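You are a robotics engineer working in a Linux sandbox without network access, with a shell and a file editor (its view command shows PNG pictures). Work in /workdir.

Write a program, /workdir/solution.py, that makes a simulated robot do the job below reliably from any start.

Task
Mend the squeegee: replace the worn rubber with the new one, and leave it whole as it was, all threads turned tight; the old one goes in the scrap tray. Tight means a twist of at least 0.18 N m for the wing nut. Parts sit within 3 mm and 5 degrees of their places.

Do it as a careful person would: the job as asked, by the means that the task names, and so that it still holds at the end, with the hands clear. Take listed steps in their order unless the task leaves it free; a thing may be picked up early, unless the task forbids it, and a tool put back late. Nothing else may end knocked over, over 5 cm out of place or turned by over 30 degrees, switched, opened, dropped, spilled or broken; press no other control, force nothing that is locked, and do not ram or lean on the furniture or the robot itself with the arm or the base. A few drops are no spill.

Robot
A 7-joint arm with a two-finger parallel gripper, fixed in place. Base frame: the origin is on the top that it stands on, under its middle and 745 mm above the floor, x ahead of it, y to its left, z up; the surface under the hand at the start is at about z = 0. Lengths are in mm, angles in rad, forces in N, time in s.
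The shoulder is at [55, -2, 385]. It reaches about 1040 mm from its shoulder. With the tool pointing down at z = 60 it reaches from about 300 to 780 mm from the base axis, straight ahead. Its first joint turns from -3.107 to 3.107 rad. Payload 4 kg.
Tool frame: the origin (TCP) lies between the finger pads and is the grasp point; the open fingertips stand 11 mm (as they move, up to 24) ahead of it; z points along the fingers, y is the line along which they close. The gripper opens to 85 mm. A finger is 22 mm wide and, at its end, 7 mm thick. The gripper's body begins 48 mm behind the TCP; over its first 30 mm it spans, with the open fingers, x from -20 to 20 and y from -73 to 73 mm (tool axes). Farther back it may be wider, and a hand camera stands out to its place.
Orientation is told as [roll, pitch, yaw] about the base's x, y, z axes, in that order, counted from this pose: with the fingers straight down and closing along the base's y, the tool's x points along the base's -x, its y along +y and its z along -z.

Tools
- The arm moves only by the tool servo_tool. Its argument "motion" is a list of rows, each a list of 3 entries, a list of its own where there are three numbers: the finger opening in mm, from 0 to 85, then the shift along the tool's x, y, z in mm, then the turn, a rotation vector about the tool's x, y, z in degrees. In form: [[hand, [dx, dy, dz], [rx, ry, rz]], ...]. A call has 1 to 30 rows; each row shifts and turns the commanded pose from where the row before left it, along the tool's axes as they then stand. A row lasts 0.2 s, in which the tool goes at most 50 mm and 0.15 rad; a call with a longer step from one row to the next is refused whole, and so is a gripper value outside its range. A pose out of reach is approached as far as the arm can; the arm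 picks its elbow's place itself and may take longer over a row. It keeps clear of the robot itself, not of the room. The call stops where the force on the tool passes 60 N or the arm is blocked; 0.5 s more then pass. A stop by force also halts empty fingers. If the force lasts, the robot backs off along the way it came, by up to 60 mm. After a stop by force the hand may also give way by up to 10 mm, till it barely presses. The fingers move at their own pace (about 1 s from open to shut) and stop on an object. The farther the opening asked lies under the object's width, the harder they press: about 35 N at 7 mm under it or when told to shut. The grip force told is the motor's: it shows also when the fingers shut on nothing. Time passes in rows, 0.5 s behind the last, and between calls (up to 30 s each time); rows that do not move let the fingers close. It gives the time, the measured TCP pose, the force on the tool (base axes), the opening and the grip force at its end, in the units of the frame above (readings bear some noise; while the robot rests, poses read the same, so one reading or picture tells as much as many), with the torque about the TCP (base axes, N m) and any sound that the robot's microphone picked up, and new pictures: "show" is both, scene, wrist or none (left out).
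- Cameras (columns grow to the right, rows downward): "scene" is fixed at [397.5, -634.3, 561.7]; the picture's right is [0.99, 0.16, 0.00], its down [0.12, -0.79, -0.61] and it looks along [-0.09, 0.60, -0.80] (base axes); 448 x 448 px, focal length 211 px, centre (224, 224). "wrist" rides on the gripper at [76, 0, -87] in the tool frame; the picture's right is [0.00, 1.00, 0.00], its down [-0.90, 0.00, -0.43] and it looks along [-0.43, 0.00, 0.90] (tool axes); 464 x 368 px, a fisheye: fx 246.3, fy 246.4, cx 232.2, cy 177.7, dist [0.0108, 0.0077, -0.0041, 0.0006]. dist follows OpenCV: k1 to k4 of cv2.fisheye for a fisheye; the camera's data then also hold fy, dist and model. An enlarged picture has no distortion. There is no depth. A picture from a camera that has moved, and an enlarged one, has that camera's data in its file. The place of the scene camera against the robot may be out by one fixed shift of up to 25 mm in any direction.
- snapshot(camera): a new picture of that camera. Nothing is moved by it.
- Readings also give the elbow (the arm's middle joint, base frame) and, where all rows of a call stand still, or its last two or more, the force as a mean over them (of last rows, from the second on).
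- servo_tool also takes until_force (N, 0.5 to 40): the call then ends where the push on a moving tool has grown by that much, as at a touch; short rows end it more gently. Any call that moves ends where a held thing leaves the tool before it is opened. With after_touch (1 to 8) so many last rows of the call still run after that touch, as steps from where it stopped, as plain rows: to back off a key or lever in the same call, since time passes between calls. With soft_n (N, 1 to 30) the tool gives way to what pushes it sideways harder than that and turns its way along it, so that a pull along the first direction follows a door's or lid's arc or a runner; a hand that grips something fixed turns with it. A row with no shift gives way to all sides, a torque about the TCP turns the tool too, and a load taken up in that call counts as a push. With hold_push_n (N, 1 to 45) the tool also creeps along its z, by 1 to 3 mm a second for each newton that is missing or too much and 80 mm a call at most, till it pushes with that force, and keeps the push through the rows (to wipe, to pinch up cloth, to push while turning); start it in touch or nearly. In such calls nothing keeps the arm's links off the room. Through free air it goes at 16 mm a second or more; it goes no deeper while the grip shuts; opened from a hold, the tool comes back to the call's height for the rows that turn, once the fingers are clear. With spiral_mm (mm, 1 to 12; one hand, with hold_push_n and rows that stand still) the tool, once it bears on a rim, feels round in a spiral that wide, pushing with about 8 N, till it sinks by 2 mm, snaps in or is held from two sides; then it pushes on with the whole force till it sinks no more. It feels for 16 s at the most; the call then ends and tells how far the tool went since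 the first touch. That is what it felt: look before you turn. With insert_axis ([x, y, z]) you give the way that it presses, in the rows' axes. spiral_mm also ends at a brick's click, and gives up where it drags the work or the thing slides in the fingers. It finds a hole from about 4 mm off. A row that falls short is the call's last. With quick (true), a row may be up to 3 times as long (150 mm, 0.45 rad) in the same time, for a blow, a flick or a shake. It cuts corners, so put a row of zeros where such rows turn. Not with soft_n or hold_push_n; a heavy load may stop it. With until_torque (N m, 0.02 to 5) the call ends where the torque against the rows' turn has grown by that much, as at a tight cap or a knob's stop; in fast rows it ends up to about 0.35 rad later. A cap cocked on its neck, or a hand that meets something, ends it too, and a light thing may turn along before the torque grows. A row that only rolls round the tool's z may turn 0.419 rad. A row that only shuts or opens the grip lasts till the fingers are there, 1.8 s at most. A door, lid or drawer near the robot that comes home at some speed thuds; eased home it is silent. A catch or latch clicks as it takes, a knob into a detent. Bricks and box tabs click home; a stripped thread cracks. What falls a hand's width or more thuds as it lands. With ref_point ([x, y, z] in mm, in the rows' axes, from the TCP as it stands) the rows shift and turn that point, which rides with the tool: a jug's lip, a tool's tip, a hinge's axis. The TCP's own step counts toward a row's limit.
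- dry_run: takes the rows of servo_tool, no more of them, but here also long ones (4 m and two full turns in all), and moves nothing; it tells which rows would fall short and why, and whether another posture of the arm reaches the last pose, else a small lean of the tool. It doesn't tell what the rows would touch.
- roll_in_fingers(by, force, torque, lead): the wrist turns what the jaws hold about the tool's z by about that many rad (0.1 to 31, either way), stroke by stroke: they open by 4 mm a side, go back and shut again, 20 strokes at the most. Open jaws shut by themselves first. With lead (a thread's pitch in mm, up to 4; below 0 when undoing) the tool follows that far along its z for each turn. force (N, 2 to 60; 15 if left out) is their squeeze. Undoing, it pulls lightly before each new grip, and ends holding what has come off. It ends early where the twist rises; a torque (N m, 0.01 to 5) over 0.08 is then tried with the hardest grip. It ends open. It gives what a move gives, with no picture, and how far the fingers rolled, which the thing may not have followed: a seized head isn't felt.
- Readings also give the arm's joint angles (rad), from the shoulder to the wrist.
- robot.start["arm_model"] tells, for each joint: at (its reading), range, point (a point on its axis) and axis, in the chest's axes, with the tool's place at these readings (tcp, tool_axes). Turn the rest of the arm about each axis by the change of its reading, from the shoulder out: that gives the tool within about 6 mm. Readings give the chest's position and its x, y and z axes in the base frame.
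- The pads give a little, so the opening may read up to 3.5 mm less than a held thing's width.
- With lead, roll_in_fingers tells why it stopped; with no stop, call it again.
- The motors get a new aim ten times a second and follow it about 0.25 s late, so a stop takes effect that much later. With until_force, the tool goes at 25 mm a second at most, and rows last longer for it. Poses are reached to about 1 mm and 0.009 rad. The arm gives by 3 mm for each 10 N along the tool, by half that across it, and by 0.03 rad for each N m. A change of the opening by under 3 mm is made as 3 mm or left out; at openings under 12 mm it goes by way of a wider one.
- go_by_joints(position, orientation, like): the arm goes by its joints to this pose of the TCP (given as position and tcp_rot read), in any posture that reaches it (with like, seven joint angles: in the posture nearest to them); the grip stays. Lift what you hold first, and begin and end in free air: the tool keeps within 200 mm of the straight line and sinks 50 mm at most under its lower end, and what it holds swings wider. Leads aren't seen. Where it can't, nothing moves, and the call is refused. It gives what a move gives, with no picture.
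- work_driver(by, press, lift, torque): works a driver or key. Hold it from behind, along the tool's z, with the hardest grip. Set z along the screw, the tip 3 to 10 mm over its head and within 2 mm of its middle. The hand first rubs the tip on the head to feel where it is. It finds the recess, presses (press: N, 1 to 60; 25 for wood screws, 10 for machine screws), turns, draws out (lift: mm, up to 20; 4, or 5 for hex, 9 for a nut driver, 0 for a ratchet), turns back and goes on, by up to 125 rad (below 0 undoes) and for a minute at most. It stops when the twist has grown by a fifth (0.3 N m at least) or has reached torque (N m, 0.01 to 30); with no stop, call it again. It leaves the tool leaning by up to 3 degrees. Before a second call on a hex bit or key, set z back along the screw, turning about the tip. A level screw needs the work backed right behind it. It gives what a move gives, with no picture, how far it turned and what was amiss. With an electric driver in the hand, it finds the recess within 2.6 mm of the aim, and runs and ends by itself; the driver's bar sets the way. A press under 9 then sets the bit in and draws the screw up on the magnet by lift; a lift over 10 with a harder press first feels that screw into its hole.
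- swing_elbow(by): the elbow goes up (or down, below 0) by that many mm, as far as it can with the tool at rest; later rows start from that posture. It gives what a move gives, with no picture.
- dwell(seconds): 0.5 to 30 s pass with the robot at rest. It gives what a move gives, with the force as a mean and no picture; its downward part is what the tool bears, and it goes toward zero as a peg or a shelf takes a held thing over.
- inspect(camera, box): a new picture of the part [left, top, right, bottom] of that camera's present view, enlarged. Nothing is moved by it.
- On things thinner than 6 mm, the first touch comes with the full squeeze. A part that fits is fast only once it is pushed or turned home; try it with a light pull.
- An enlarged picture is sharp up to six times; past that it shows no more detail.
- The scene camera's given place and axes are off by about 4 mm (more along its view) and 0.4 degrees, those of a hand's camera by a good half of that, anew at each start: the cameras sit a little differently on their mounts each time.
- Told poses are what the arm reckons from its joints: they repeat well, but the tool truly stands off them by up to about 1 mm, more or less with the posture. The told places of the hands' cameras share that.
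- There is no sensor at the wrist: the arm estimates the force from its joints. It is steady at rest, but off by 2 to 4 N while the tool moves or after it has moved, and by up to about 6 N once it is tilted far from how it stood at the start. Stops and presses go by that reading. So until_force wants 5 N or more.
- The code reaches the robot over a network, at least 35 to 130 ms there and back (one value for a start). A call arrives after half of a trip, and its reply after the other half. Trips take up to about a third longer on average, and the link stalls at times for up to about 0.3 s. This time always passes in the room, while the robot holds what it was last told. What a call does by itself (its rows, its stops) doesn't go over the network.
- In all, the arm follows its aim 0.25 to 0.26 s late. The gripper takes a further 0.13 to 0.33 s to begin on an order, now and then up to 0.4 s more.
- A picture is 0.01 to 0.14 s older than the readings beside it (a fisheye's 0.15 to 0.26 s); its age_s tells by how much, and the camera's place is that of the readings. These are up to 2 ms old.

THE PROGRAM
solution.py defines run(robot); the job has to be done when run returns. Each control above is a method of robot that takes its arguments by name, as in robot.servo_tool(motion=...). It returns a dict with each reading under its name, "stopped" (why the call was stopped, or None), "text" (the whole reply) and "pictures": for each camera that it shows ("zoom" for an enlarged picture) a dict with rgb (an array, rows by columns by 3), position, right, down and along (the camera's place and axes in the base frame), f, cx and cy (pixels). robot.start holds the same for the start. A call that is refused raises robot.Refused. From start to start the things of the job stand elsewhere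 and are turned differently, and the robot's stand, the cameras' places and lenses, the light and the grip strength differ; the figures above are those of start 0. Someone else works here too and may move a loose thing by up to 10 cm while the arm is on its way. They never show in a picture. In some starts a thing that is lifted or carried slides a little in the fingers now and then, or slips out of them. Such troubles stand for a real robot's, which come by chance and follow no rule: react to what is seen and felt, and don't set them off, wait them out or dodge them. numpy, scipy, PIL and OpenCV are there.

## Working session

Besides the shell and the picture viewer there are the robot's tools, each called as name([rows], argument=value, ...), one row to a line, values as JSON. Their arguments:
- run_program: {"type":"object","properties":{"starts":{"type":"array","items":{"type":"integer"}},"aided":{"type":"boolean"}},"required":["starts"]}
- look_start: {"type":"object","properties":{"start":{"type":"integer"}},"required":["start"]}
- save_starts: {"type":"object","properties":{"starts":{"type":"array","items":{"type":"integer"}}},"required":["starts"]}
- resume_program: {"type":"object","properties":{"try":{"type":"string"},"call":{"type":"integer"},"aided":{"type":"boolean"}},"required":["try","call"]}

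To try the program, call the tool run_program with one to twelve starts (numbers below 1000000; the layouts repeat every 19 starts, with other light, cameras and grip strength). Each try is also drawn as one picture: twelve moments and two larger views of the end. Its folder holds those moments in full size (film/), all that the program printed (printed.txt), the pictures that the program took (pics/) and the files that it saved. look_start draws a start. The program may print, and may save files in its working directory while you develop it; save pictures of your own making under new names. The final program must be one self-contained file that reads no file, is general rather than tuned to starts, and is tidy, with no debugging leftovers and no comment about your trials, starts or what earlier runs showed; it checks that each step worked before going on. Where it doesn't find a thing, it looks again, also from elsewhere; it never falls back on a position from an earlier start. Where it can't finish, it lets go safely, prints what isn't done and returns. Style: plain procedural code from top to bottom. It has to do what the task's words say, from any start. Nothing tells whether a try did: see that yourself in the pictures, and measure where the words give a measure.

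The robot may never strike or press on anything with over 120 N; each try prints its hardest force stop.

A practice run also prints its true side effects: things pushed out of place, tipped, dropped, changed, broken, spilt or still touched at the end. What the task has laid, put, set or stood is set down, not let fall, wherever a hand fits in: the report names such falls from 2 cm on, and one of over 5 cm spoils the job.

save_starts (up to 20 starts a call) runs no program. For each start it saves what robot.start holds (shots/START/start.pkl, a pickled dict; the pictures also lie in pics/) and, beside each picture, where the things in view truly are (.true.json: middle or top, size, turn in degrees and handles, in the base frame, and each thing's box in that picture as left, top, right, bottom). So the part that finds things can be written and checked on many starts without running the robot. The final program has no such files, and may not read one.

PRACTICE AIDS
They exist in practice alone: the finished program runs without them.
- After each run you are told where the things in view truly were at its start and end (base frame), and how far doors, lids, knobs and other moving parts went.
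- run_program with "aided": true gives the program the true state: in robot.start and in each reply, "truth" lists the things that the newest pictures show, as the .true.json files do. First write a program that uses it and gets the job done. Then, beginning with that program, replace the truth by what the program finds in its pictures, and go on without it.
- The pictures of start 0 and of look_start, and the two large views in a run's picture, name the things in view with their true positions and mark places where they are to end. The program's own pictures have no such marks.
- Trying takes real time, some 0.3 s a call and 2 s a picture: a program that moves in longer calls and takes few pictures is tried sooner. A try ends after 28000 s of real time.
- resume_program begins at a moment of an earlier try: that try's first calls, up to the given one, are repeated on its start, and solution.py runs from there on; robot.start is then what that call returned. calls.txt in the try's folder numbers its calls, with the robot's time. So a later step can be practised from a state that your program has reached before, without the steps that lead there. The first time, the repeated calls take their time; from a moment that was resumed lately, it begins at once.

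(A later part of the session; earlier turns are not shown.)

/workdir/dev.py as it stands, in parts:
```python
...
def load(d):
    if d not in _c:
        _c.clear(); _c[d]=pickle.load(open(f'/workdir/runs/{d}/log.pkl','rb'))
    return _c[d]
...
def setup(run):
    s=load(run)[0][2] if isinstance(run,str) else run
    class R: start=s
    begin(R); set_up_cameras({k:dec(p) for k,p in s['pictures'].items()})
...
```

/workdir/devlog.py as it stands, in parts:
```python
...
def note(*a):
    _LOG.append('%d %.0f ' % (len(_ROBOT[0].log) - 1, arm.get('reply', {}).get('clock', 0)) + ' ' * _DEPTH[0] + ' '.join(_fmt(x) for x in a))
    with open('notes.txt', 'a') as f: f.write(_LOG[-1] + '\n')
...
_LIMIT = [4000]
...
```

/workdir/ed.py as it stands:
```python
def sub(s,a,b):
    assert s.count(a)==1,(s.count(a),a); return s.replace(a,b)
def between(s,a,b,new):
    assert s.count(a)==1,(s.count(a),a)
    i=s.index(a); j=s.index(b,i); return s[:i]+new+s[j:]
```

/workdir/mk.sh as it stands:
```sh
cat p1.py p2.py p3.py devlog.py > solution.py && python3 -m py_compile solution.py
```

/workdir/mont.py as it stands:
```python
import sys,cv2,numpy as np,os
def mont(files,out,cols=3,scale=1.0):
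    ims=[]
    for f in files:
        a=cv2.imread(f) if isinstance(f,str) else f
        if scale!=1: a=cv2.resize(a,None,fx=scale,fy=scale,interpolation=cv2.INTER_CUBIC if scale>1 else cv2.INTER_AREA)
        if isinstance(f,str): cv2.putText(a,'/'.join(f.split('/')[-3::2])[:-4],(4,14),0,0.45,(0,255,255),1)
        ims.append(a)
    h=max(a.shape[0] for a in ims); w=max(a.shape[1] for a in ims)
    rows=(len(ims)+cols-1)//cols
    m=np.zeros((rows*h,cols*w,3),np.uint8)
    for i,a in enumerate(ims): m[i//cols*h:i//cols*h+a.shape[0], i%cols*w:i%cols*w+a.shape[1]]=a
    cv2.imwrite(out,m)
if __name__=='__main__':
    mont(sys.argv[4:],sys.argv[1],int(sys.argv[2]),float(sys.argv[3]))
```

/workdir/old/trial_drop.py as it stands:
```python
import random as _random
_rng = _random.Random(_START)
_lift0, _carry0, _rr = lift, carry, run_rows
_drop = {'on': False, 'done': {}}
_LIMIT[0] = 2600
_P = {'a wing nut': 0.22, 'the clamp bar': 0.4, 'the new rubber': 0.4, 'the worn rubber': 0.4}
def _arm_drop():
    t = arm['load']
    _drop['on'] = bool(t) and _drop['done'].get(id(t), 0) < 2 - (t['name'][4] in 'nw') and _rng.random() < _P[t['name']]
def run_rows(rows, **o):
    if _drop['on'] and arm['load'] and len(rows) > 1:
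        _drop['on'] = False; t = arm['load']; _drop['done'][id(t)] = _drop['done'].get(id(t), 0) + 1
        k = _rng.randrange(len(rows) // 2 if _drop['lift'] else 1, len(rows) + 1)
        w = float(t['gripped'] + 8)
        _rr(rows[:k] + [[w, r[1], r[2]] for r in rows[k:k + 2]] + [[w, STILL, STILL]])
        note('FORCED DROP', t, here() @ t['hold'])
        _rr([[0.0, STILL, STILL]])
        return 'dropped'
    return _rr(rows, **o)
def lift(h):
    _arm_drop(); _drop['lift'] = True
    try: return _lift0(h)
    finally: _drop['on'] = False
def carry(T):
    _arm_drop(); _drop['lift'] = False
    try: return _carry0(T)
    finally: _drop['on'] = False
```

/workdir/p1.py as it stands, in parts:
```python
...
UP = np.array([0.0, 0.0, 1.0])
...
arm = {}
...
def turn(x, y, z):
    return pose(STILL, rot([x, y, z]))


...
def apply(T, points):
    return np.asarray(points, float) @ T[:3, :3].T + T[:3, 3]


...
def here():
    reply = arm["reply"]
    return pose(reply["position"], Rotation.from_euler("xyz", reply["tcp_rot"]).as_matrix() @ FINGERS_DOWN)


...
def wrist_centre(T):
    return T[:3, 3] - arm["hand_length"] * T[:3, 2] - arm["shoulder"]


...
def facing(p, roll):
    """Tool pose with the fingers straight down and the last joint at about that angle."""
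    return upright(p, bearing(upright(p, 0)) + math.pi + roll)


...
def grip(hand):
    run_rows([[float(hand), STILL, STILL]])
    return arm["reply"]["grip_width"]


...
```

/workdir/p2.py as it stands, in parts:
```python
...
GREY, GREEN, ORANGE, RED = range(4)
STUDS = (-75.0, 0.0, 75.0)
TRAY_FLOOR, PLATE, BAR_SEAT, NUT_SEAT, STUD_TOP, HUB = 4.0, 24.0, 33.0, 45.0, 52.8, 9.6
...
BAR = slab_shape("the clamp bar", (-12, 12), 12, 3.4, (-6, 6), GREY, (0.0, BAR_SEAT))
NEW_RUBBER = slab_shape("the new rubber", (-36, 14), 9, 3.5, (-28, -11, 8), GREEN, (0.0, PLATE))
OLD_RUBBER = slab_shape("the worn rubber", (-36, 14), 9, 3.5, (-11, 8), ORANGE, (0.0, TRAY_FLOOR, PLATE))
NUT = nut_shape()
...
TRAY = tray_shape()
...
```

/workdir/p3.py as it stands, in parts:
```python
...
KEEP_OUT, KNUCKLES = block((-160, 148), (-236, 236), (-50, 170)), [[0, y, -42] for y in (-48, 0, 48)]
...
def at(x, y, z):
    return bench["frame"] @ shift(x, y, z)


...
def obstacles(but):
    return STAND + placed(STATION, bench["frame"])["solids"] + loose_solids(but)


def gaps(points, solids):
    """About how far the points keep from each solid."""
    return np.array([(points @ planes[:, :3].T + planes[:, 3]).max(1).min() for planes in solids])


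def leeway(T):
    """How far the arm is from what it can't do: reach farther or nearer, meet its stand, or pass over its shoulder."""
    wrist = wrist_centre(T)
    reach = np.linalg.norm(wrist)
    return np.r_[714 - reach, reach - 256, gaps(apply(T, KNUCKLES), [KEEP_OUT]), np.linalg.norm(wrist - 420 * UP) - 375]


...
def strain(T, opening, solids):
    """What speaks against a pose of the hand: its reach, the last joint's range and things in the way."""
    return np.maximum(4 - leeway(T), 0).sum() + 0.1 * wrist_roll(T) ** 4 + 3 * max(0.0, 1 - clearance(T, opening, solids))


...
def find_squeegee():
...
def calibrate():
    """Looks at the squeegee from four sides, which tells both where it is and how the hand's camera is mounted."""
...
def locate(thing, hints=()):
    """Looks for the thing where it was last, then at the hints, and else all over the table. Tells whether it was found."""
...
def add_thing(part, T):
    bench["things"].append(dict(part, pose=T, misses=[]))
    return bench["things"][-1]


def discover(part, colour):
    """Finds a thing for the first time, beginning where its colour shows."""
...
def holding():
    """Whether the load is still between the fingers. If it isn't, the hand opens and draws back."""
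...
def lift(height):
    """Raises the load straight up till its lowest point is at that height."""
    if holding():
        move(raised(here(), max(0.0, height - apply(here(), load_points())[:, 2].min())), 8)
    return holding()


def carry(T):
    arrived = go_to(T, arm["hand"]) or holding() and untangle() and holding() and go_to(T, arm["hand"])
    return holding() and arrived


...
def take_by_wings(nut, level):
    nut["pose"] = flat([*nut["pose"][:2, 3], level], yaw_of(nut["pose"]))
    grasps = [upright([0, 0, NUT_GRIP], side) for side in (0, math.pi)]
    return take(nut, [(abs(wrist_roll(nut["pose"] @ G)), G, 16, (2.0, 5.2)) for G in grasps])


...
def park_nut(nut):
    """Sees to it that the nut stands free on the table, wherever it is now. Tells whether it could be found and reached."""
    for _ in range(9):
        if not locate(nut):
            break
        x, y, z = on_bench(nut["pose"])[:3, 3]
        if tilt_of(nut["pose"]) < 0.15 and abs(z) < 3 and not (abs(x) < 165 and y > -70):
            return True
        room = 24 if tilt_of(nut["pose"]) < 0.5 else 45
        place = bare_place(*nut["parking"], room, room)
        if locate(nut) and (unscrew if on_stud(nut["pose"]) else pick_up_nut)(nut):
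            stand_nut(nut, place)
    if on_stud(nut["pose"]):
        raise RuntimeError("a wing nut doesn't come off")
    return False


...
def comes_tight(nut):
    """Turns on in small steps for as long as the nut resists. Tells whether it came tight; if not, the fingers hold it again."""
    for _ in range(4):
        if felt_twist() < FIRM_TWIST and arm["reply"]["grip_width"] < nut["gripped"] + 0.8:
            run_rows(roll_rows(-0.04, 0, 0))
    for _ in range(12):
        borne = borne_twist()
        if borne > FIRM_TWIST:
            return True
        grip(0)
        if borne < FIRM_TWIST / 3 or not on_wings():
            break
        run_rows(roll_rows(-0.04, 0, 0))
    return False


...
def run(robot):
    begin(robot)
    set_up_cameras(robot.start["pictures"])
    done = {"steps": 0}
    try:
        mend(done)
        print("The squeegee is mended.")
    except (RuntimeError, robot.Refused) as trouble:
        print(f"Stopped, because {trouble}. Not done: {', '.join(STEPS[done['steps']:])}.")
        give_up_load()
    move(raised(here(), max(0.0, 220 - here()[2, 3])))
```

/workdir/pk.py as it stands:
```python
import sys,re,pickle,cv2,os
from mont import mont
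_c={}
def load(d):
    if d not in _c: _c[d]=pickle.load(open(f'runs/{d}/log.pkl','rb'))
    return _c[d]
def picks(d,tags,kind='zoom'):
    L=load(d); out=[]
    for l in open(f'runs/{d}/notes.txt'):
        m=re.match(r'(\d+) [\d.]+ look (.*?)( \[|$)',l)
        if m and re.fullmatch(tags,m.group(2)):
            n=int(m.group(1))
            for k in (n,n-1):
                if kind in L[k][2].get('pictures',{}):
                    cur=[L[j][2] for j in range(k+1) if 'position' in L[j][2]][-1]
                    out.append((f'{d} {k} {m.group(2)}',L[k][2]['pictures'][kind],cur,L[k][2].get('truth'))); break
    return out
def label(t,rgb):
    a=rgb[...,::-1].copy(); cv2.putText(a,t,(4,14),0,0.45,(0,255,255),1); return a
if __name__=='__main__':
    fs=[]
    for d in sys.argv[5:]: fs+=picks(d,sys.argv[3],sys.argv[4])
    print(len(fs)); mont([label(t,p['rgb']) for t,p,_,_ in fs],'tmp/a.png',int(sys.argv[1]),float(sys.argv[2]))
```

```bash
cd /workdir && python3 - <<'E'
from ed import *
s=open('p3.py').read()
s=sub(s,'''    """How far the arm is from what it can't do: reach farther or nearer, meet its stand, or pass over its shoulder."""
    wrist = wrist_centre(T)
    reach = np.linalg.norm(wrist)
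    return np.r_[714 - reach, reach - 256, gaps(apply(T, KNUCKLES), [KEEP_OUT]), np.linalg.norm(wrist - 420 * UP) - 375]
''','''    """How far the arm is from what it can't do: reach farther, fold closer as the hand rises, meet its stand, or pass over its shoulder."""
    wrist = wrist_centre(T)
    folded = np.linalg.norm([*wrist[:2], max(wrist[2], 0.0)]) - 256 + min(wrist[2], 0.0) / 6
    return np.r_[714 - np.linalg.norm(wrist), folded, gaps(apply(T, KNUCKLES), [KEEP_OUT]), np.linalg.norm(wrist - 420 * UP) - 375]
''')
s=sub(s,"""    for _ in range(9):
        if not locate(nut):""","""    for _ in range(12):
        if not locate(nut):""")
open('p3.py','w').write(s)
E
python3 - <<'E'
exec(open('/workdir/dev.py').read())
setup('019_start572'); print(arm['hand_length'],arm['shoulder'])
# wrist radius and height in nominal takes
import glob
rows=[]
for d in sorted(glob.glob('/workdir/runs/016_start*')):
    run=d.split('/')[-1]; setup(run); L=load(run); m=[]
    for n,kw,r in L:
        if 'position' in r:
            arm['reply']=r; w=wrist_centre(here()); m.append((leeway(here())[1],np.linalg.norm(w)-256,*w,r['position'][2]))
    print(run,np.round(min(m),0))
E
```

```text
309.50008077543373 [ 60.1   0.  384.8]
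016_start401 [-11.   3.  28. 252. -52.  43.]
016_start402 [  94.   94.  324. -133.   11.   86.]
016_start403 [  6.   6. 188. 176.  48. 126.]
016_start404 [ 40.  40. 240. 168.  40. 115.]
016_start408 [  70.   70.  126. -295.   57.  132.]
016_start410 [106. 106. 224. 285.   8.  83.]
016_start412 [  45.   45.   83. -284.   56.  131.]
016_start413 [ 104.  104.  274. -234.   11.   86.]
016_start416 [  16.   29.   84. -268.  -53.   23.]
016_start420 [  2.   2. 141. 211.  46. 122.]
016_start422 [  7.   7. 189. 176.  48. 127.]
016_start423 [ 41.  41. 246. 163.  40. 116.]
```

```bash
cd /workdir && sed -i 's|- 256 + min(wrist\[2\], 0.0) / 6|- 256 + min(wrist[2] + 70, 0.0) / 4|' p3.py && cat > trial.py <<'E'
import random as _random
_rng = _random.Random(_START)
_LIMIT[0] = 3000
def mend(done):
    find_squeegee(); calibrate()
    old, bar = add_thing(OLD_RUBBER, at(0, 0, PLATE)), add_thing(BAR, at(0, 0, BAR_SEAT))
    nuts = [add_thing(dict(NUT, parking=(100 + 0.75 * x, -105)), at(x, 0, NUT_SEAT)) for x in STUDS]
    tray, new = discover(TRAY, RED), discover(NEW_RUBBER, GREEN)
    nut = nuts[0]
    park_nut(nut)
    for k in range(7):
        if not take_by_wings(nut, 0.0): park_nut(nut); continue
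        lift(40)
        p = at(_rng.uniform(-40, 110), _rng.uniform(-150, -110), _rng.uniform(52, 62))[:3, 3]
        Ts = [facing(p, r) @ turn(s * 0.9, 0, 0) for r in (-0.3, 0.0, 0.3) for s in (-1, 1)]
        _rng.shuffle(Ts)
        T = min(Ts, key=lambda T: round(strain(T, 20, obstacles(nut)) / 5))
        carry(T); grip(14); note('FORCED DROP', nut); grip(0); holding(); nut['misses'] = []
        if not park_nut(nut): break
E
cp trial.py old/trial_nutdrop.py; sh mk.sh; python3 - <<'E'
import re,glob
for d in sorted(glob.glob('/workdir/shots/*'),key=lambda d:int(d.split('/')[-1]))[:19]:
    import json
    f=glob.glob(d+'/pics/*scene.true.json')
    t=json.load(open(f[0])); t=t if isinstance(t,list) else t.get('things',t)
    b=[x for x in t if x['name']=='clamp bar']
    print(d.split('/')[-1],b[0]['centre'][:2] if b else None,b[0]['yaw'] if b else None,end=' | ')
E
```

```text
0 [360.0, -235.0] 0.0 | 1 [460.0, 215.0] 0.0 | 2 [360.0, 215.0] 0.0 | 3 [460.0, -135.0] 0.0 | 4 [460.0, 215.0] 0.0 | 5 [460.0, 215.0] 0.0 | 6 [460.0, 215.0] 0.0 | 7 [460.0, -235.0] 0.0 | 8 [490.0, 235.0] 180.0 | 9 [410.0, -185.0] 0.0 | 10 [460.0, 215.0] 0.0 | 11 [285.0, 360.0] 90.0 | 12 [460.0, -185.0] 0.0 | 13 [460.0, -235.0] 0.0 | 14 [410.0, -235.0] 0.0 | 15 [460.0, -185.0] 0.0 | 16 [490.0, 235.0] -180.0 | 17 [460.0, -185.0] 0.0 | 18 [456.0, 124.0] 45.0 | 
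```

run_program(starts=[572,578,588,581,570,584], aided=true)

```text
start 572: the program ran to its end; ended at 980 s after 609 calls; force stops 0; side effects: none; picture: runs/020_start572/film.png
truly, at the start (base frame, mm): new rubber middle [200.0, 301.0, 14.0], turned 91.0 degrees; clamp bar middle [360.0, 215.0, 39.0], turned 0.0 degrees; wing nut middle [285.0, 215.0, 54.0], turned 0.0 degrees; worn rubber middle [360.0, 204.0, 29.0], turned 0.0 degrees; scrap top [680.0, 215.0, 4.0], turned 0.0 degrees; wooden rest middle [40.0, 194.0, 8.0], turned 0.0 degrees; squeegee handle middle [360.0, 250.0, 34.0], turned 0.0 degrees; leaflet middle [481.0, 485.0, 133.0], turned 6.0 degrees
truly, at the end (base frame, mm): new rubber middle [200.0, 301.0, 14.0], turned 91.0 degrees; clamp bar middle [359.0, 215.0, 39.0], turned 0.0 degrees; wing nut middle [402.0, 28.0, 9.0], turned 150.0 degrees; wing nut middle [434.0, 215.0, 54.0], turned 0.0 degrees; worn rubber middle [359.0, 204.0, 29.0], turned 0.0 degrees; scrap top [680.0, 215.0, 4.0], turned 0.0 degrees; squeegee handle middle [360.0, 251.0, 34.0], turned 0.0 degrees; scrap tray middle [680.0, 215.0, 13.0], turned 0.0 degrees
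The squeegee is mended.

start 578: the program ran to its end; ended at 928 s after 566 calls; force stops 0; side effects: none; picture: runs/020_start578/film.png
truly, at the start (base frame, mm): new rubber middle [828.0, 259.0, 21.0], turned -160.0 degrees; clamp bar middle [490.0, 235.0, 39.0], turned 180.0 degrees; wing nut middle [415.0, 235.0, 54.0], turned 180.0 degrees; worn rubber middle [490.0, 246.0, 29.0], turned 180.0 degrees; scrap top [170.0, 235.0, 4.0], turned 180.0 degrees; scrap tray middle [170.0, 235.0, 13.0], turned 180.0 degrees
truly, at the end (base frame, mm): new rubber middle [828.0, 259.0, 21.0], turned -160.0 degrees; clamp bar middle [490.0, 234.0, 39.0], turned 180.0 degrees; wing nut middle [501.0, 340.0, 9.0], turned 91.0 degrees; wing nut middle [490.0, 234.0, 54.0], turned 180.0 degrees; wing nut middle [415.0, 234.0, 54.0], turned 180.0 degrees; worn rubber middle [490.0, 245.0, 29.0], turned 180.0 degrees; scrap top [170.0, 235.0, 4.0], turned 180.0 degrees; squeegee handle middle [490.0, 199.0, 34.0], turned 180.0 degrees; wooden rest middle [828.0, 259.0, 8.0], turned -160.0 degrees; scrap tray middle [170.0, 235.0, 13.0], turned 180.0 degrees
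The squeegee is mended.

start 588: the program ran to its end; ended at 846 s after 565 calls; force stops 0; side effects: none; picture: runs/020_start588/film.png
truly, at the start (base frame, mm): new rubber middle [223.0, -245.0, 7.0], turned -133.0 degrees; clamp bar middle [456.0, 124.0, 39.0], turned 45.0 degrees; wing nut middle [403.0, 71.0, 54.0], turned 45.0 degrees; wing nut middle [456.0, 124.0, 54.0], turned 45.0 degrees; wing nut middle [509.0, 177.0, 54.0], turned 45.0 degrees; worn rubber middle [464.0, 116.0, 29.0], turned 45.0 degrees; scrap top [682.0, 350.0, 4.0], turned 45.0 degrees; squeegee handle middle [431.0, 149.0, 34.0], turned 45.0 degrees; wooden rest middle [252.0, -151.0, 8.0], turned 35.0 degrees
truly, at the end (base frame, mm): new rubber middle [223.0, -245.0, 7.0], turned -133.0 degrees; clamp bar middle [456.0, 124.0, 39.0], turned 45.0 degrees; wing nut middle [581.0, 74.0, 9.0], turned 4.0 degrees; wing nut middle [456.0, 124.0, 54.0], turned 45.0 degrees; wing nut middle [509.0, 177.0, 54.0], turned 45.0 degrees; worn rubber middle [464.0, 116.0, 29.0], turned 45.0 degrees; scrap top [682.0, 350.0, 4.0], turned 45.0 degrees; squeegee handle middle [431.0, 149.0, 34.0], turned 45.0 degrees; scrap tray middle [682.0, 350.0, 13.0], turned 45.0 degrees; leaflet middle [325.0, 374.0, 133.0], turned 44.0 degrees
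The squeegee is mended.

start 581: the program ran to its end; ended at 944 s after 638 calls; force stops 0; side effects: none; picture: runs/020_start581/film.png
truly, at the start (base frame, mm): new rubber middle [386.0, 207.0, 5.0], turned 76.0 degrees; clamp bar middle [285.0, 360.0, 39.0], turned 90.0 degrees; wing nut middle [285.0, 285.0, 54.0], turned 90.0 degrees; wing nut middle [285.0, 360.0, 54.0], turned 90.0 degrees; wing nut middle [285.0, 435.0, 54.0], turned 90.0 degrees; worn rubber middle [296.0, 360.0, 29.0], turned 90.0 degrees; scrap top [285.0, 680.0, 4.0], turned 90.0 degrees; wooden rest middle [314.0, 52.0, 8.0], turned 98.0 degrees; squeegee handle middle [249.0, 360.0, 34.0], turned 90.0 degrees
truly, at the end (base frame, mm): new rubber middle [386.0, 207.0, 5.0], turned 76.0 degrees; clamp bar middle [285.0, 360.0, 39.0], turned 90.0 degrees; wing nut middle [391.0, 412.0, 9.0], turned -179.0 degrees; wing nut middle [285.0, 360.0, 54.0], turned 90.0 degrees; wing nut middle [285.0, 435.0, 54.0], turned 90.0 degrees; worn rubber middle [296.0, 360.0, 29.0], turned 90.0 degrees; scrap top [285.0, 680.0, 4.0], turned 90.0 degrees; squeegee handle middle [250.0, 360.0, 34.0], turned 90.0 degrees; scrap tray middle [285.0, 680.0, 13.0], turned 90.0 degrees; leaflet middle [-7.0, 455.0, 133.0], turned 70.0 degrees; wooden rest middle [314.0, 52.0, 8.0], turned 98.0 degrees
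The squeegee is mended.

start 570: the program ran to its end; ended at 887 s after 556 calls; force stops 0; side effects: none; picture: runs/020_start570/film.png
truly, at the start (base frame, mm): new rubber middle [48.0, -285.0, 14.0], turned -118.0 degrees; clamp bar middle [360.0, -235.0, 39.0], turned 0.0 degrees; wing nut middle [285.0, -235.0, 54.0], turned 0.0 degrees; wing nut middle [360.0, -235.0, 54.0], turned 0.0 degrees; wing nut middle [435.0, -235.0, 54.0], turned 0.0 degrees; worn rubber middle [360.0, -246.0, 29.0], turned 0.0 degrees; scrap top [680.0, -235.0, 4.0], turned 0.0 degrees; wooden rest middle [-1.0, -192.0, 8.0], turned 7.0 degrees; squeegee handle middle [360.0, -200.0, 34.0], turned 0.0 degrees
truly, at the end (base frame, mm): new rubber middle [48.0, -285.0, 14.0], turned -118.0 degrees; clamp bar middle [360.0, -235.0, 39.0], turned 0.0 degrees; wing nut middle [354.0, -340.0, 9.0], turned -90.0 degrees; wing nut middle [360.0, -235.0, 54.0], turned 0.0 degrees; wing nut middle [435.0, -235.0, 54.0], turned 0.0 degrees; worn rubber middle [360.0, -246.0, 29.0], turned 0.0 degrees; scrap top [680.0, -235.0, 4.0], turned 0.0 degrees; squeegee handle middle [360.0, -199.0, 34.0], turned 0.0 degrees; scrap tray middle [680.0, -235.0, 13.0], turned 0.0 degrees; leaflet middle [380.0, 82.0, 133.0], turned 8.0 degrees; wooden rest middle [-1.0, -192.0, 8.0], turned 7.0 degrees
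The squeegee is mended.

start 584: the program ran to its end; ended at 808 s after 506 calls; force stops 0; side effects: none; picture: runs/020_start584/film.png
truly, at the start (base frame, mm): new rubber middle [188.0, -353.0, 5.0], turned 2.0 degrees; clamp bar middle [410.0, -235.0, 39.0], turned 0.0 degrees; wing nut middle [335.0, -235.0, 54.0], turned 0.0 degrees; wing nut middle [410.0, -235.0, 54.0], turned 0.0 degrees; wing nut middle [485.0, -235.0, 54.0], turned 0.0 degrees; worn rubber middle [410.0, -246.0, 29.0], turned 0.0 degrees; scrap top [730.0, -235.0, 4.0], turned 0.0 degrees; squeegee handle middle [410.0, -200.0, 34.0], turned 0.0 degrees; wooden rest middle [90.0, -256.0, 8.0], turned 0.0 degrees; leaflet middle [448.0, 94.0, 133.0], turned -7.0 degrees
truly, at the end (base frame, mm): new rubber middle [188.0, -353.0, 5.0], turned 2.0 degrees; clamp bar middle [409.0, -234.0, 39.0], turned 0.0 degrees; wing nut middle [448.0, -336.0, 9.0], turned -94.0 degrees; wing nut middle [409.0, -234.0, 54.0], turned 0.0 degrees; wing nut middle [484.0, -235.0, 54.0], turned 0.0 degrees; worn rubber middle [409.0, -245.0, 29.0], turned 0.0 degrees; scrap top [730.0, -235.0, 4.0], turned 0.0 degrees; squeegee handle middle [409.0, -199.0, 34.0], turned 0.0 degrees; scrap tray middle [730.0, -235.0, 13.0], turned 0.0 degrees; wooden rest middle [90.0, -256.0, 8.0], turned 0.0 degrees; leaflet middle [448.0, 94.0, 133.0], turned -7.0 degrees
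The squeegee is mended.
```

```bash
cd /workdir; for f in runs/020*/notes.txt; do echo $f drops $(grep -c FORCED $f) picks $(grep -c "pick_up_nut a wing nut = True" $f) misses $(grep -c "pick_up_nut a wing nut = False" $f) parkF $(grep -c "park_nut = False" $f) reach $(grep -c REACH $f) untangle $(grep -c untangle $f); done; grep -h "REACH\|untangle\|go_to" runs/020*/notes.txt | cut -c1-200 | head -24
```

```text
runs/020_start570/notes.txt drops 7 picks 6 misses 1 parkF 0 reach 0 untangle 1
runs/020_start572/notes.txt drops 7 picks 8 misses 0 parkF 0 reach 0 untangle 1
runs/020_start578/notes.txt drops 7 picks 7 misses 0 parkF 0 reach 0 untangle 3
runs/020_start581/notes.txt drops 7 picks 7 misses 1 parkF 0 reach 0 untangle 0
runs/020_start584/notes.txt drops 7 picks 6 misses 0 parkF 0 reach 0 untangle 2
runs/020_start588/notes.txt drops 7 picks 6 misses 1 parkF 0 reach 0 untangle 0
489 784   untangle = True p [360.8, -385.8, 279.8] F [0.3, 1.2, -0.8] Tz -0.29 w 48.4 j [-1.0, 0.5, -0.1, 1.5, 0.1, 1.1, -0.1]
602 971   untangle = True p [359.1, 65.4, 280.0] F [-0.2, 1.5, 1.4] Tz 0.1 w 48.3 j [-0.2, 0.2, -0.5, 2.1, 0.1, 0.8, -0.1]
315 531   untangle = True p [489.9, 384.6, 280.2] F [-1.2, 0.1, 1.3] Tz -0.03 w 85.1 j [0.8, 0.7, 0.2, 1.2, -0.1, 1.2, 0.1]
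386 648   untangle = True p [490.1, 384.4, 279.8] F [-1.6, 1.0, 0.5] Tz -0.2 w 85.1 j [0.8, 0.7, 0.2, 1.2, -0.1, 1.2, 0.1]
439 740   untangle = True p [489.6, 384.7, 280.0] F [-1.5, 0.7, 0.6] Tz 0.02 w 48.5 j [0.8, 0.7, 0.2, 1.2, -0.1, 1.2, 0.1]
200 348   untangle = True p [409.7, -384.2, 279.8] F [2.2, -2.2, 0.7] Tz 0.06 w 85.2 j [-0.8, 0.6, 0.0, 1.4, -0.0, 1.1, 0.0]
496 796   untangle = True p [409.7, -384.2, 280.3] F [2.7, -0.7, 1.1] Tz 0.01 w 85.2 j [-0.8, 0.6, 0.0, 1.4, -0.0, 1.1, 0.0]
```

```bash
cd /workdir && cp old/trial_drop.py trial.py && cat >> trial.py <<'E'
if _START in (576, 580, 586):
    for _k in _P: _P[_k] = 0.0
    _fit0, _n = fit_nut, [0]
    def fit_nut(nut, x):
        _n[0] += 1
        return False if _n[0] == 2 else _fit0(nut, x)
else:
    _rng.random()
E
sh mk.sh
```

```text
(no output)
```

run_program(starts=[576,580,586,574,579,582,584,585,587,588], aided=true)

```text
start 576: the program ran to its end; ended at 1996 s after 1034 calls; force stops 0; side effects: none; picture: runs/021_start576/film.png
truly, at the start (base frame, mm): new rubber middle [105.0, 243.0, 21.0], turned 4.0 degrees; clamp bar middle [460.0, 215.0, 39.0], turned 0.0 degrees; wing nut middle [385.0, 215.0, 54.0], turned 0.0 degrees; wing nut middle [460.0, 215.0, 54.0], turned 0.0 degrees; worn rubber middle [460.0, 204.0, 29.0], turned 0.0 degrees; scrap top [780.0, 215.0, 4.0], turned 0.0 degrees; leaflet middle [417.0, 443.0, 133.0], turned 7.0 degrees; wooden rest middle [105.0, 243.0, 8.0], turned 4.0 degrees
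truly, at the end (base frame, mm): new rubber middle [460.0, 204.0, 28.0], turned 0.0 degrees; clamp bar middle [460.0, 216.0, 39.0], turned 0.0 degrees; wing nut middle [385.0, 215.0, 54.0], turned 127.0 degrees; wing nut middle [460.0, 215.0, 54.0], turned 127.0 degrees; wing nut middle [535.0, 214.0, 54.0], turned 120.0 degrees; worn rubber middle [782.0, 218.0, 9.0], turned 0.0 degrees; scrap top [780.0, 215.0, 4.0], turned 0.0 degrees; squeegee handle middle [460.0, 250.0, 34.0], turned 0.0 degrees; leaflet middle [417.0, 443.0, 133.0], turned 7.0 degrees; scrap tray middle [780.0, 215.0, 13.0], turned 0.0 degrees; wooden rest middle [105.0, 243.0, 8.0], turned 4.0 degrees
The squeegee is mended.

start 580: the program ran to its end; ended at 1884 s after 997 calls; force stops 0; side effects: none; picture: runs/021_start580/film.png
truly, at the start (base frame, mm): new rubber middle [152.0, 268.0, 16.0], turned 163.0 degrees; clamp bar middle [460.0, 215.0, 39.0], turned 0.0 degrees; wing nut middle [385.0, 215.0, 54.0], turned 0.0 degrees; wing nut middle [460.0, 215.0, 54.0], turned 0.0 degrees; wing nut middle [535.0, 215.0, 54.0], turned 0.0 degrees; worn rubber middle [460.0, 204.0, 29.0], turned 0.0 degrees; scrap top [780.0, 215.0, 4.0], turned 0.0 degrees; squeegee handle middle [460.0, 250.0, 34.0], turned 0.0 degrees
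truly, at the end (base frame, mm): new rubber middle [460.0, 204.0, 28.0], turned 0.0 degrees; clamp bar middle [460.0, 215.0, 39.0], turned 0.0 degrees; wing nut middle [384.0, 215.0, 54.0], turned -38.0 degrees; wing nut middle [459.0, 215.0, 54.0], turned 135.0 degrees; wing nut middle [534.0, 215.0, 54.0], turned 124.0 degrees; worn rubber middle [781.0, 217.0, 9.0], turned 0.0 degrees; scrap top [780.0, 215.0, 4.0], turned 0.0 degrees; squeegee handle middle [460.0, 250.0, 34.0], turned 0.0 degrees; leaflet middle [562.0, 505.0, 133.0], turned 4.0 degrees; scrap tray middle [780.0, 215.0, 13.0], turned 0.0 degrees; wooden rest middle [132.0, 319.0, 8.0], turned -20.0 degrees
The squeegee is mended.

start 586: the program ran to its end; ended at 2082 s after 1073 calls; force stops 0; side effects: none; picture: runs/021_start586/film.png
truly, at the start (base frame, mm): new rubber middle [807.0, 276.0, 21.0], turned -173.0 degrees; clamp bar middle [490.0, 235.0, 39.0], turned 180.0 degrees; wing nut middle [565.0, 235.0, 54.0], turned 180.0 degrees; wing nut middle [490.0, 235.0, 54.0], turned 180.0 degrees; wing nut middle [415.0, 235.0, 54.0], turned 180.0 degrees; worn rubber middle [490.0, 246.0, 29.0], turned 180.0 degrees; scrap top [170.0, 235.0, 4.0], turned 180.0 degrees; squeegee handle middle [490.0, 199.0, 34.0], turned 180.0 degrees; leaflet middle [476.0, -38.0, 133.0], turned 165.0 degrees
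truly, at the end (base frame, mm): new rubber middle [489.0, 246.0, 28.0], turned 180.0 degrees; clamp bar middle [490.0, 235.0, 39.0], turned -180.0 degrees; wing nut middle [565.0, 234.0, 54.0], turned 138.0 degrees; wing nut middle [490.0, 235.0, 54.0], turned -45.0 degrees; wing nut middle [415.0, 235.0, 54.0], turned -48.0 degrees; worn rubber middle [168.0, 233.0, 9.0], turned -180.0 degrees; scrap top [170.0, 235.0, 4.0], turned 180.0 degrees; squeegee handle middle [490.0, 199.0, 34.0], turned 180.0 degrees; leaflet middle [476.0, -38.0, 133.0], turned 165.0 degrees; scrap tray middle [170.0, 235.0, 13.0], turned 180.0 degrees; wooden rest middle [807.0, 277.0, 8.0], turned -173.0 degrees
The squeegee is mended.

start 574: the program ran to its end; ended at 1531 s after 801 calls; force stops 0; side effects: none; picture: runs/021_start574/film.png
truly, at the start (base frame, mm): new rubber middle [215.0, 236.0, 14.0], turned 80.0 degrees; clamp bar middle [460.0, 215.0, 39.0], turned 0.0 degrees; wing nut middle [385.0, 215.0, 54.0], turned 0.0 degrees; wing nut middle [460.0, 215.0, 54.0], turned 0.0 degrees; wing nut middle [535.0, 215.0, 54.0], turned 0.0 degrees; worn rubber middle [460.0, 204.0, 29.0], turned 0.0 degrees; scrap top [780.0, 215.0, 4.0], turned 0.0 degrees
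truly, at the end (base frame, mm): new rubber middle [461.0, 205.0, 28.0], turned 0.0 degrees; clamp bar middle [461.0, 216.0, 39.0], turned 0.0 degrees; wing nut middle [385.0, 215.0, 54.0], turned 135.0 degrees; wing nut middle [460.0, 215.0, 54.0], turned 135.0 degrees; wing nut middle [535.0, 214.0, 54.0], turned 127.0 degrees; worn rubber middle [782.0, 218.0, 9.0], turned 0.0 degrees; scrap top [780.0, 215.0, 4.0], turned 0.0 degrees; squeegee handle middle [460.0, 250.0, 34.0], turned 0.0 degrees; leaflet middle [451.0, 559.0, 133.0], turned 2.0 degrees; scrap tray middle [780.0, 215.0, 13.0], turned 0.0 degrees; wooden rest middle [89.0, 181.0, 8.0], turned -7.0 degrees
The squeegee is mended.

start 579: the program ran to its end; ended at 1487 s after 853 calls; force stops 0; side effects: none; picture: runs/021_start579/film.png
truly, at the start (base frame, mm): new rubber middle [187.0, -309.0, 21.0], turned -10.0 degrees; clamp bar middle [410.0, -185.0, 39.0], turned 0.0 degrees; wing nut middle [335.0, -185.0, 54.0], turned 0.0 degrees; wing nut middle [410.0, -185.0, 54.0], turned 0.0 degrees; wing nut middle [485.0, -185.0, 54.0], turned 0.0 degrees; worn rubber middle [410.0, -196.0, 29.0], turned 0.0 degrees; scrap top [730.0, -185.0, 4.0], turned 0.0 degrees; squeegee handle middle [410.0, -150.0, 34.0], turned 0.0 degrees; wooden rest middle [187.0, -309.0, 8.0], turned -10.0 degrees
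truly, at the end (base frame, mm): new rubber middle [410.0, -195.0, 28.0], turned 0.0 degrees; clamp bar middle [410.0, -185.0, 39.0], turned 0.0 degrees; wing nut middle [335.0, -184.0, 54.0], turned 74.0 degrees; wing nut middle [410.0, -185.0, 54.0], turned 71.0 degrees; wing nut middle [485.0, -185.0, 54.0], turned -97.0 degrees; worn rubber middle [734.0, -183.0, 9.0], turned 0.0 degrees; scrap top [731.0, -185.0, 4.0], turned 0.0 degrees; squeegee handle middle [410.0, -149.0, 34.0], turned 0.0 degrees; leaflet middle [447.0, 101.0, 133.0], turned 4.0 degrees; wooden rest middle [187.0, -309.0, 8.0], turned -10.0 degrees; scrap tray middle [731.0, -185.0, 13.0], turned 0.0 degrees
The squeegee is mended.

start 582: the program ran to its end; ended at 1563 s after 866 calls; force stops 0; side effects: none; picture: runs/021_start582/film.png
truly, at the start (base frame, mm): new rubber middle [197.0, -297.0, 5.0], turned -164.0 degrees; clamp bar middle [460.0, -185.0, 39.0], turned 0.0 degrees; wing nut middle [535.0, -185.0, 54.0], turned 0.0 degrees; worn rubber middle [460.0, -196.0, 29.0], turned 0.0 degrees; scrap top [780.0, -185.0, 4.0], turned 0.0 degrees; wooden rest middle [140.0, -206.0, 8.0], turned 0.0 degrees
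truly, at the end (base frame, mm): new rubber middle [460.0, -196.0, 28.0], turned 0.0 degrees; clamp bar middle [460.0, -185.0, 39.0], turned 0.0 degrees; wing nut middle [385.0, -185.0, 54.0], turned -110.0 degrees; wing nut middle [460.0, -185.0, 54.0], turned 78.0 degrees; wing nut middle [535.0, -186.0, 54.0], turned 81.0 degrees; worn rubber middle [782.0, -182.0, 9.0], turned 0.0 degrees; scrap top [780.0, -185.0, 4.0], turned 0.0 degrees; squeegee handle middle [460.0, -150.0, 34.0], turned 0.0 degrees; leaflet middle [412.0, 94.0, 133.0], turned -9.0 degrees; scrap tray middle [780.0, -185.0, 13.0], turned 0.0 degrees; wooden rest middle [140.0, -206.0, 8.0], turned 0.0 degrees
The squeegee is mended.

start 584: the program ran to its end; ended at 1527 s after 831 calls; force stops 1, the hardest at 60 N; side effects: none; picture: runs/021_start584/film.png
truly, at the start (base frame, mm): new rubber middle [188.0, -353.0, 5.0], turned 2.0 degrees; clamp bar middle [410.0, -235.0, 39.0], turned 0.0 degrees; wing nut middle [335.0, -235.0, 54.0], turned 0.0 degrees; wing nut middle [410.0, -235.0, 54.0], turned 0.0 degrees; wing nut middle [485.0, -235.0, 54.0], turned 0.0 degrees; worn rubber middle [410.0, -246.0, 29.0], turned 0.0 degrees; scrap top [730.0, -235.0, 4.0], turned 0.0 degrees; squeegee handle middle [410.0, -200.0, 34.0], turned 0.0 degrees; wooden rest middle [90.0, -256.0, 8.0], turned 0.0 degrees; leaflet middle [448.0, 94.0, 133.0], turned -7.0 degrees
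truly, at the end (base frame, mm): new rubber middle [410.0, -245.0, 28.0], turned 0.0 degrees; clamp bar middle [410.0, -234.0, 39.0], turned 0.0 degrees; wing nut middle [334.0, -235.0, 54.0], turned 66.0 degrees; wing nut middle [409.0, -235.0, 54.0], turned -105.0 degrees; wing nut middle [484.0, -236.0, 54.0], turned 78.0 degrees; worn rubber middle [731.0, -232.0, 9.0], turned 0.0 degrees; scrap top [730.0, -235.0, 4.0], turned 0.0 degrees; squeegee handle middle [410.0, -200.0, 34.0], turned 0.0 degrees; leaflet middle [448.0, 94.0, 133.0], turned -7.0 degrees; scrap tray middle [730.0, -235.0, 13.0], turned 0.0 degrees; wooden rest middle [90.0, -256.0, 8.0], turned 0.0 degrees
The squeegee is mended.

start 585: the program ran to its end; ended at 1667 s after 904 calls; force stops 0; side effects: none; picture: runs/021_start585/film.png
truly, at the start (base frame, mm): new rubber middle [240.0, -306.0, 5.0], turned 175.0 degrees; clamp bar middle [460.0, -185.0, 39.0], turned 0.0 degrees; wing nut middle [385.0, -185.0, 54.0], turned 0.0 degrees; wing nut middle [460.0, -185.0, 54.0], turned 0.0 degrees; wing nut middle [535.0, -185.0, 54.0], turned 0.0 degrees; worn rubber middle [460.0, -196.0, 29.0], turned 0.0 degrees; scrap top [780.0, -185.0, 4.0], turned 0.0 degrees; leaflet middle [399.0, 63.0, 133.0], turned 0.0 degrees; squeegee handle middle [460.0, -150.0, 34.0], turned 0.0 degrees; scrap tray middle [780.0, -185.0, 13.0], turned 0.0 degrees
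truly, at the end (base frame, mm): new rubber middle [459.0, -196.0, 28.0], turned 0.0 degrees; clamp bar middle [460.0, -184.0, 39.0], turned -1.0 degrees; wing nut middle [384.0, -185.0, 54.0], turned 76.0 degrees; wing nut middle [459.0, -185.0, 54.0], turned -100.0 degrees; wing nut middle [534.0, -186.0, 54.0], turned 81.0 degrees; worn rubber middle [780.0, -183.0, 9.0], turned 0.0 degrees; scrap top [780.0, -185.0, 4.0], turned 0.0 degrees; squeegee handle middle [460.0, -150.0, 34.0], turned 0.0 degrees; leaflet middle [399.0, 63.0, 133.0], turned 0.0 degrees; scrap tray middle [780.0, -185.0, 13.0], turned 0.0 degrees; wooden rest middle [140.0, -206.0, 8.0], turned 0.0 degrees
The squeegee is mended.

start 587: the program ran to its end; ended at 1440 s after 780 calls; force stops 0; side effects: none; picture: runs/021_start587/film.png
truly, at the start (base frame, mm): new rubber middle [146.0, -267.0, 5.0], turned -20.0 degrees; clamp bar middle [460.0, -185.0, 39.0], turned 0.0 degrees; wing nut middle [385.0, -185.0, 54.0], turned 0.0 degrees; wing nut middle [460.0, -185.0, 54.0], turned 0.0 degrees; wing nut middle [535.0, -185.0, 54.0], turned 0.0 degrees; worn rubber middle [460.0, -196.0, 29.0], turned 0.0 degrees; scrap top [780.0, -185.0, 4.0], turned 0.0 degrees; wooden rest middle [157.0, -192.0, 8.0], turned -9.0 degrees
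truly, at the end (base frame, mm): new rubber middle [460.0, -196.0, 28.0], turned 0.0 degrees; clamp bar middle [460.0, -185.0, 39.0], turned -1.0 degrees; wing nut middle [385.0, -185.0, 54.0], turned 72.0 degrees; wing nut middle [460.0, -185.0, 54.0], turned 77.0 degrees; wing nut middle [535.0, -186.0, 54.0], turned -107.0 degrees; worn rubber middle [781.0, -184.0, 9.0], turned 1.0 degrees; scrap top [780.0, -185.0, 4.0], turned 0.0 degrees; squeegee handle middle [460.0, -150.0, 34.0], turned 0.0 degrees; leaflet middle [426.0, 92.0, 133.0], turned -15.0 degrees; wooden rest middle [157.0, -192.0, 8.0], turned -9.0 degrees; scrap tray middle [780.0, -185.0, 13.0], turned 0.0 degrees
The squeegee is mended.

start 588: the program ran to its end; ended at 1463 s after 794 calls; force stops 0; side effects: none; picture: runs/021_start588/film.png
truly, at the start (base frame, mm): new rubber middle [223.0, -245.0, 7.0], turned -133.0 degrees; clamp bar middle [456.0, 124.0, 39.0], turned 45.0 degrees; wing nut middle [403.0, 71.0, 54.0], turned 45.0 degrees; wing nut middle [456.0, 124.0, 54.0], turned 45.0 degrees; wing nut middle [509.0, 177.0, 54.0], turned 45.0 degrees; worn rubber middle [464.0, 116.0, 29.0], turned 45.0 degrees; scrap top [682.0, 350.0, 4.0], turned 45.0 degrees; squeegee handle middle [431.0, 149.0, 34.0], turned 45.0 degrees; wooden rest middle [252.0, -151.0, 8.0], turned 35.0 degrees
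truly, at the end (base frame, mm): new rubber middle [464.0, 116.0, 28.0], turned 45.0 degrees; clamp bar middle [457.0, 124.0, 39.0], turned 45.0 degrees; wing nut middle [403.0, 71.0, 54.0], turned 120.0 degrees; wing nut middle [456.0, 124.0, 54.0], turned 125.0 degrees; wing nut middle [509.0, 176.0, 54.0], turned -59.0 degrees; worn rubber middle [682.0, 351.0, 9.0], turned 45.0 degrees; scrap top [683.0, 350.0, 4.0], turned 45.0 degrees; squeegee handle middle [431.0, 149.0, 34.0], turned 45.0 degrees; leaflet middle [325.0, 374.0, 133.0], turned 44.0 degrees; scrap tray middle [683.0, 350.0, 13.0], turned 45.0 degrees; wooden rest middle [254.0, -147.0, 8.0], turned 36.0 degrees
The squeegee is mended.
```

```bash
cd /workdir; for f in runs/021*/notes.txt; do echo $f drops $(grep -c FORCED $f) lost $(grep -c "LOST" $f) takeF $(grep -c "take .* = False" $f) parkF $(grep -c "park_nut = False" $f) reach $(grep -c REACH $f) untangle $(grep -c untangle $f) rake $(grep -c "> rake" $f) tight $(grep "borne_twist" $f | awk '{print $NF}' | tr '\n' ' '); done; grep -n -B8 -A8 "60 N\|passed\|force" runs/021_start584/notes.txt | cut -c1-190 | head -50
```

```text
runs/021_start574/notes.txt drops 5 lost 5 takeF 1 parkF 0 reach 0 untangle 0 rake 0 tight 0.02 0.02 0.26 0.31 0.3 0.26 0.28 0.34 0.03 0.02 0.38 0.01 0.02 0.31 0.26 0.36
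runs/021_start576/notes.txt drops 0 lost 0 takeF 0 parkF 0 reach 0 untangle 0 rake 0 tight 0.0 0.04 0.37 0.03 0.01 0.5 0.11 0.01 0.07 -0.13 0.21 0.41 -0.06 0.02 0.01 0.37
runs/021_start579/notes.txt drops 5 lost 5 takeF 0 parkF 0 reach 0 untangle 0 rake 1 tight 0.02 -0.02 0.27 0.26 0.23 0.36 0.03 0.02 0.34 0.01 0.06 0.37
runs/021_start580/notes.txt drops 0 lost 0 takeF 0 parkF 0 reach 1 untangle 1 rake 0 tight 0.02 0.21 0.25 0.3 0.34 0.02 0.03 0.0 0.25 0.22 0.26 0.26 0.26 0.36 0.19 0.04 -0.06 0.38 0.08 0.03 0.24 0.46
runs/021_start582/notes.txt drops 5 lost 7 takeF 0 parkF 0 reach 0 untangle 0 rake 0 tight 0.0 0.0 0.27 0.4 -0.01 -0.02 0.39 -0.02 0.0 0.4
runs/021_start584/notes.txt drops 3 lost 3 takeF 0 parkF 0 reach 0 untangle 1 rake 0 tight 0.0 -0.01 0.29 0.4 0.04 0.02 0.37 0.03 0.04 0.02 0.28 0.39
runs/021_start585/notes.txt drops 5 lost 5 takeF 1 parkF 0 reach 0 untangle 0 rake 0 tight 0.1 0.06 0.33 0.39 0.02 -0.02 0.39 0.01 0.03 0.32 0.43
runs/021_start586/notes.txt drops 0 lost 0 takeF 0 parkF 0 reach 0 untangle 0 rake 0 tight 0.07 0.04 0.29 0.39 0.15 -0.02 0.34 0.02 0.14 0.01 0.4 0.03 0.01 0.38
runs/021_start587/notes.txt drops 2 lost 2 takeF 2 parkF 0 reach 0 untangle 0 rake 0 tight 0.05 0.01 0.36 0.02 -0.05 0.42 0.03 0.02 0.43
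runs/021_start588/notes.txt drops 3 lost 3 takeF 2 parkF 0 reach 0 untangle 0 rake 0 tight -0.04 0.0 0.31 0.3 0.36 0.07 0.07 0.35 0.02 0.0 0.44
138-430 787  set_down the clamp bar = True
139-432 790 transfer = True
140-438 794 study the clamp bar = (0.93 <96.0 -216.9 0.0 y-179.9 t0.0>) err [-1.0, -0.6, 0.0] yaw 0 tilt 0
141-444 802 study the scrap tray = (0.76 <320.4 1.6 -0.0 y0.1 t0.0>) err [0.2, 2.3, -0.5] yaw 0 tilt 0
142-444 802 > transfer the worn rubber (<320.4 12.6 4.0 y0.1 t0.0> <320.5 -9.4 4.0 y-179.9 t0.0>)
143-450 810  study the worn rubber = (0.71 <-0.9 0.6 24.0 y0.0 t0.0>) err [-0.1, -0.1, -0.5] yaw 0 tilt 0
144-455 819  take the worn rubber = True ([0.22, -10.87, 22.1] lean 0.0 roll 0.61 p [409.2, -244.9, 46.4] F [2.6, -0.4, 0.7] Tz 0.03 w 48.0 j [-0.7, 0.9, -0.2, 1.9, 0.4, 0.3, 0.3])
145-456 821  FORCED DROP the worn rubber <-0.8 0.9 59.3 y0.0 t0.2>
146:457 821     STOP row 1: the force on the tool passed its limit at 60 N (the readings are from after the stop) () p [409.9, -241.1, 88.9] F [1.7, -0.7, -1.5] Tz 0.11 w 0.0 j [-0.8, 0.8, -
147-459 826  LOST the worn rubber <-0.2 4.7 33.0 y0.1 t0.0>
148-459 826 transfer = False
149-465 833 study the scrap tray = (0.77 <320.3 1.1 -0.0 y0.2 t0.0>) err [0.1, 1.7, -0.5] yaw 0 tilt 0
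150-471 840 study the worn rubber = (0.97 <-0.4 0.7 47.1 y-0.0 t22.8>) err [-0.6, 0.0, 0.9] yaw 0 tilt 24
151-477 848 study the scrap tray = (0.79 <320.5 1.2 -0.0 y-179.8 t0.0>) err [0.3, 1.8, -0.5] yaw 0 tilt 0
152-477 848 > transfer the worn rubber (<320.5 -9.8 4.0 y-179.8 t0.0> <320.4 12.2 4.0 y0.2 t0.0>)
153-483 855  study the worn rubber = (0.65 <-0.8 0.3 48.0 y-0.1 t23.6>) err [-1.0, -0.3, 1.7] yaw -0 tilt 24
154-488 875  take the worn rubber = True ([-1.18, -11.41, 23.57] lean 0.08 roll 0.85 p [407.8, -254.5, 65.1] F [-1.5, -2.2, -0.1] Tz 0.1 w 50.0 j [-1.1, 1.0, -0.4, 1.7, 0.1, 0.8, 0.8])
```

```bash
cd /workdir && mv trial.py old/trial_rebuild.py && sed -i 's/except (RuntimeError, robot.Refused) as trouble/except (RuntimeError, ValueError, robot.Refused) as trouble/' p3.py && cp p1.py old/p1_v22.py && cp p2.py old/p2_v22.py && cp p3.py old/p3_v22.py && cat p1.py p2.py p3.py > solution.py && python3 -m py_compile solution.py && python3 - <<'E'
import ast,re,collections
s=open('/workdir/solution.py').read(); t=ast.parse(s)
names=collections.Counter(n.id for n in ast.walk(t) if isinstance(n,ast.Name) and isinstance(n.ctx,ast.Load))
for n in t.body:
    if isinstance(n,ast.FunctionDef):
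        if not names[n.name]: print('unused def',n.name)
        st={x.id for x in ast.walk(n) if isinstance(x,ast.Name) and isinstance(x.ctx,ast.Store)}|{a.arg for a in n.args.args}
        ld={x.id for x in ast.walk(n) if isinstance(x,ast.Name) and isinstance(x.ctx,ast.Load)}
        if st-ld-{'_'}: print(n.name,'unused',st-ld-{'_'})
        top={d.name for d in t.body if isinstance(d,ast.FunctionDef)}
        if st&top: print(n.name,'shadows',st&top)
    if isinstance(n,ast.Assign):
        for x in ast.walk(n.targets[0]):
            if isinstance(x,ast.Name) and not names[x.id]: print('unused',x.id)
print(len(s.splitlines()),max(map(len,s.splitlines())),sum(len(l)>140 for l in s.splitlines()))
print(re.findall(r'open\(|truth|pickle',s))
E
```

```text
edge_offsets shadows {'at'}
plan_maps shadows {'near'}
way_to shadows {'lift'}
unused def run
1378 158 7
[]
```

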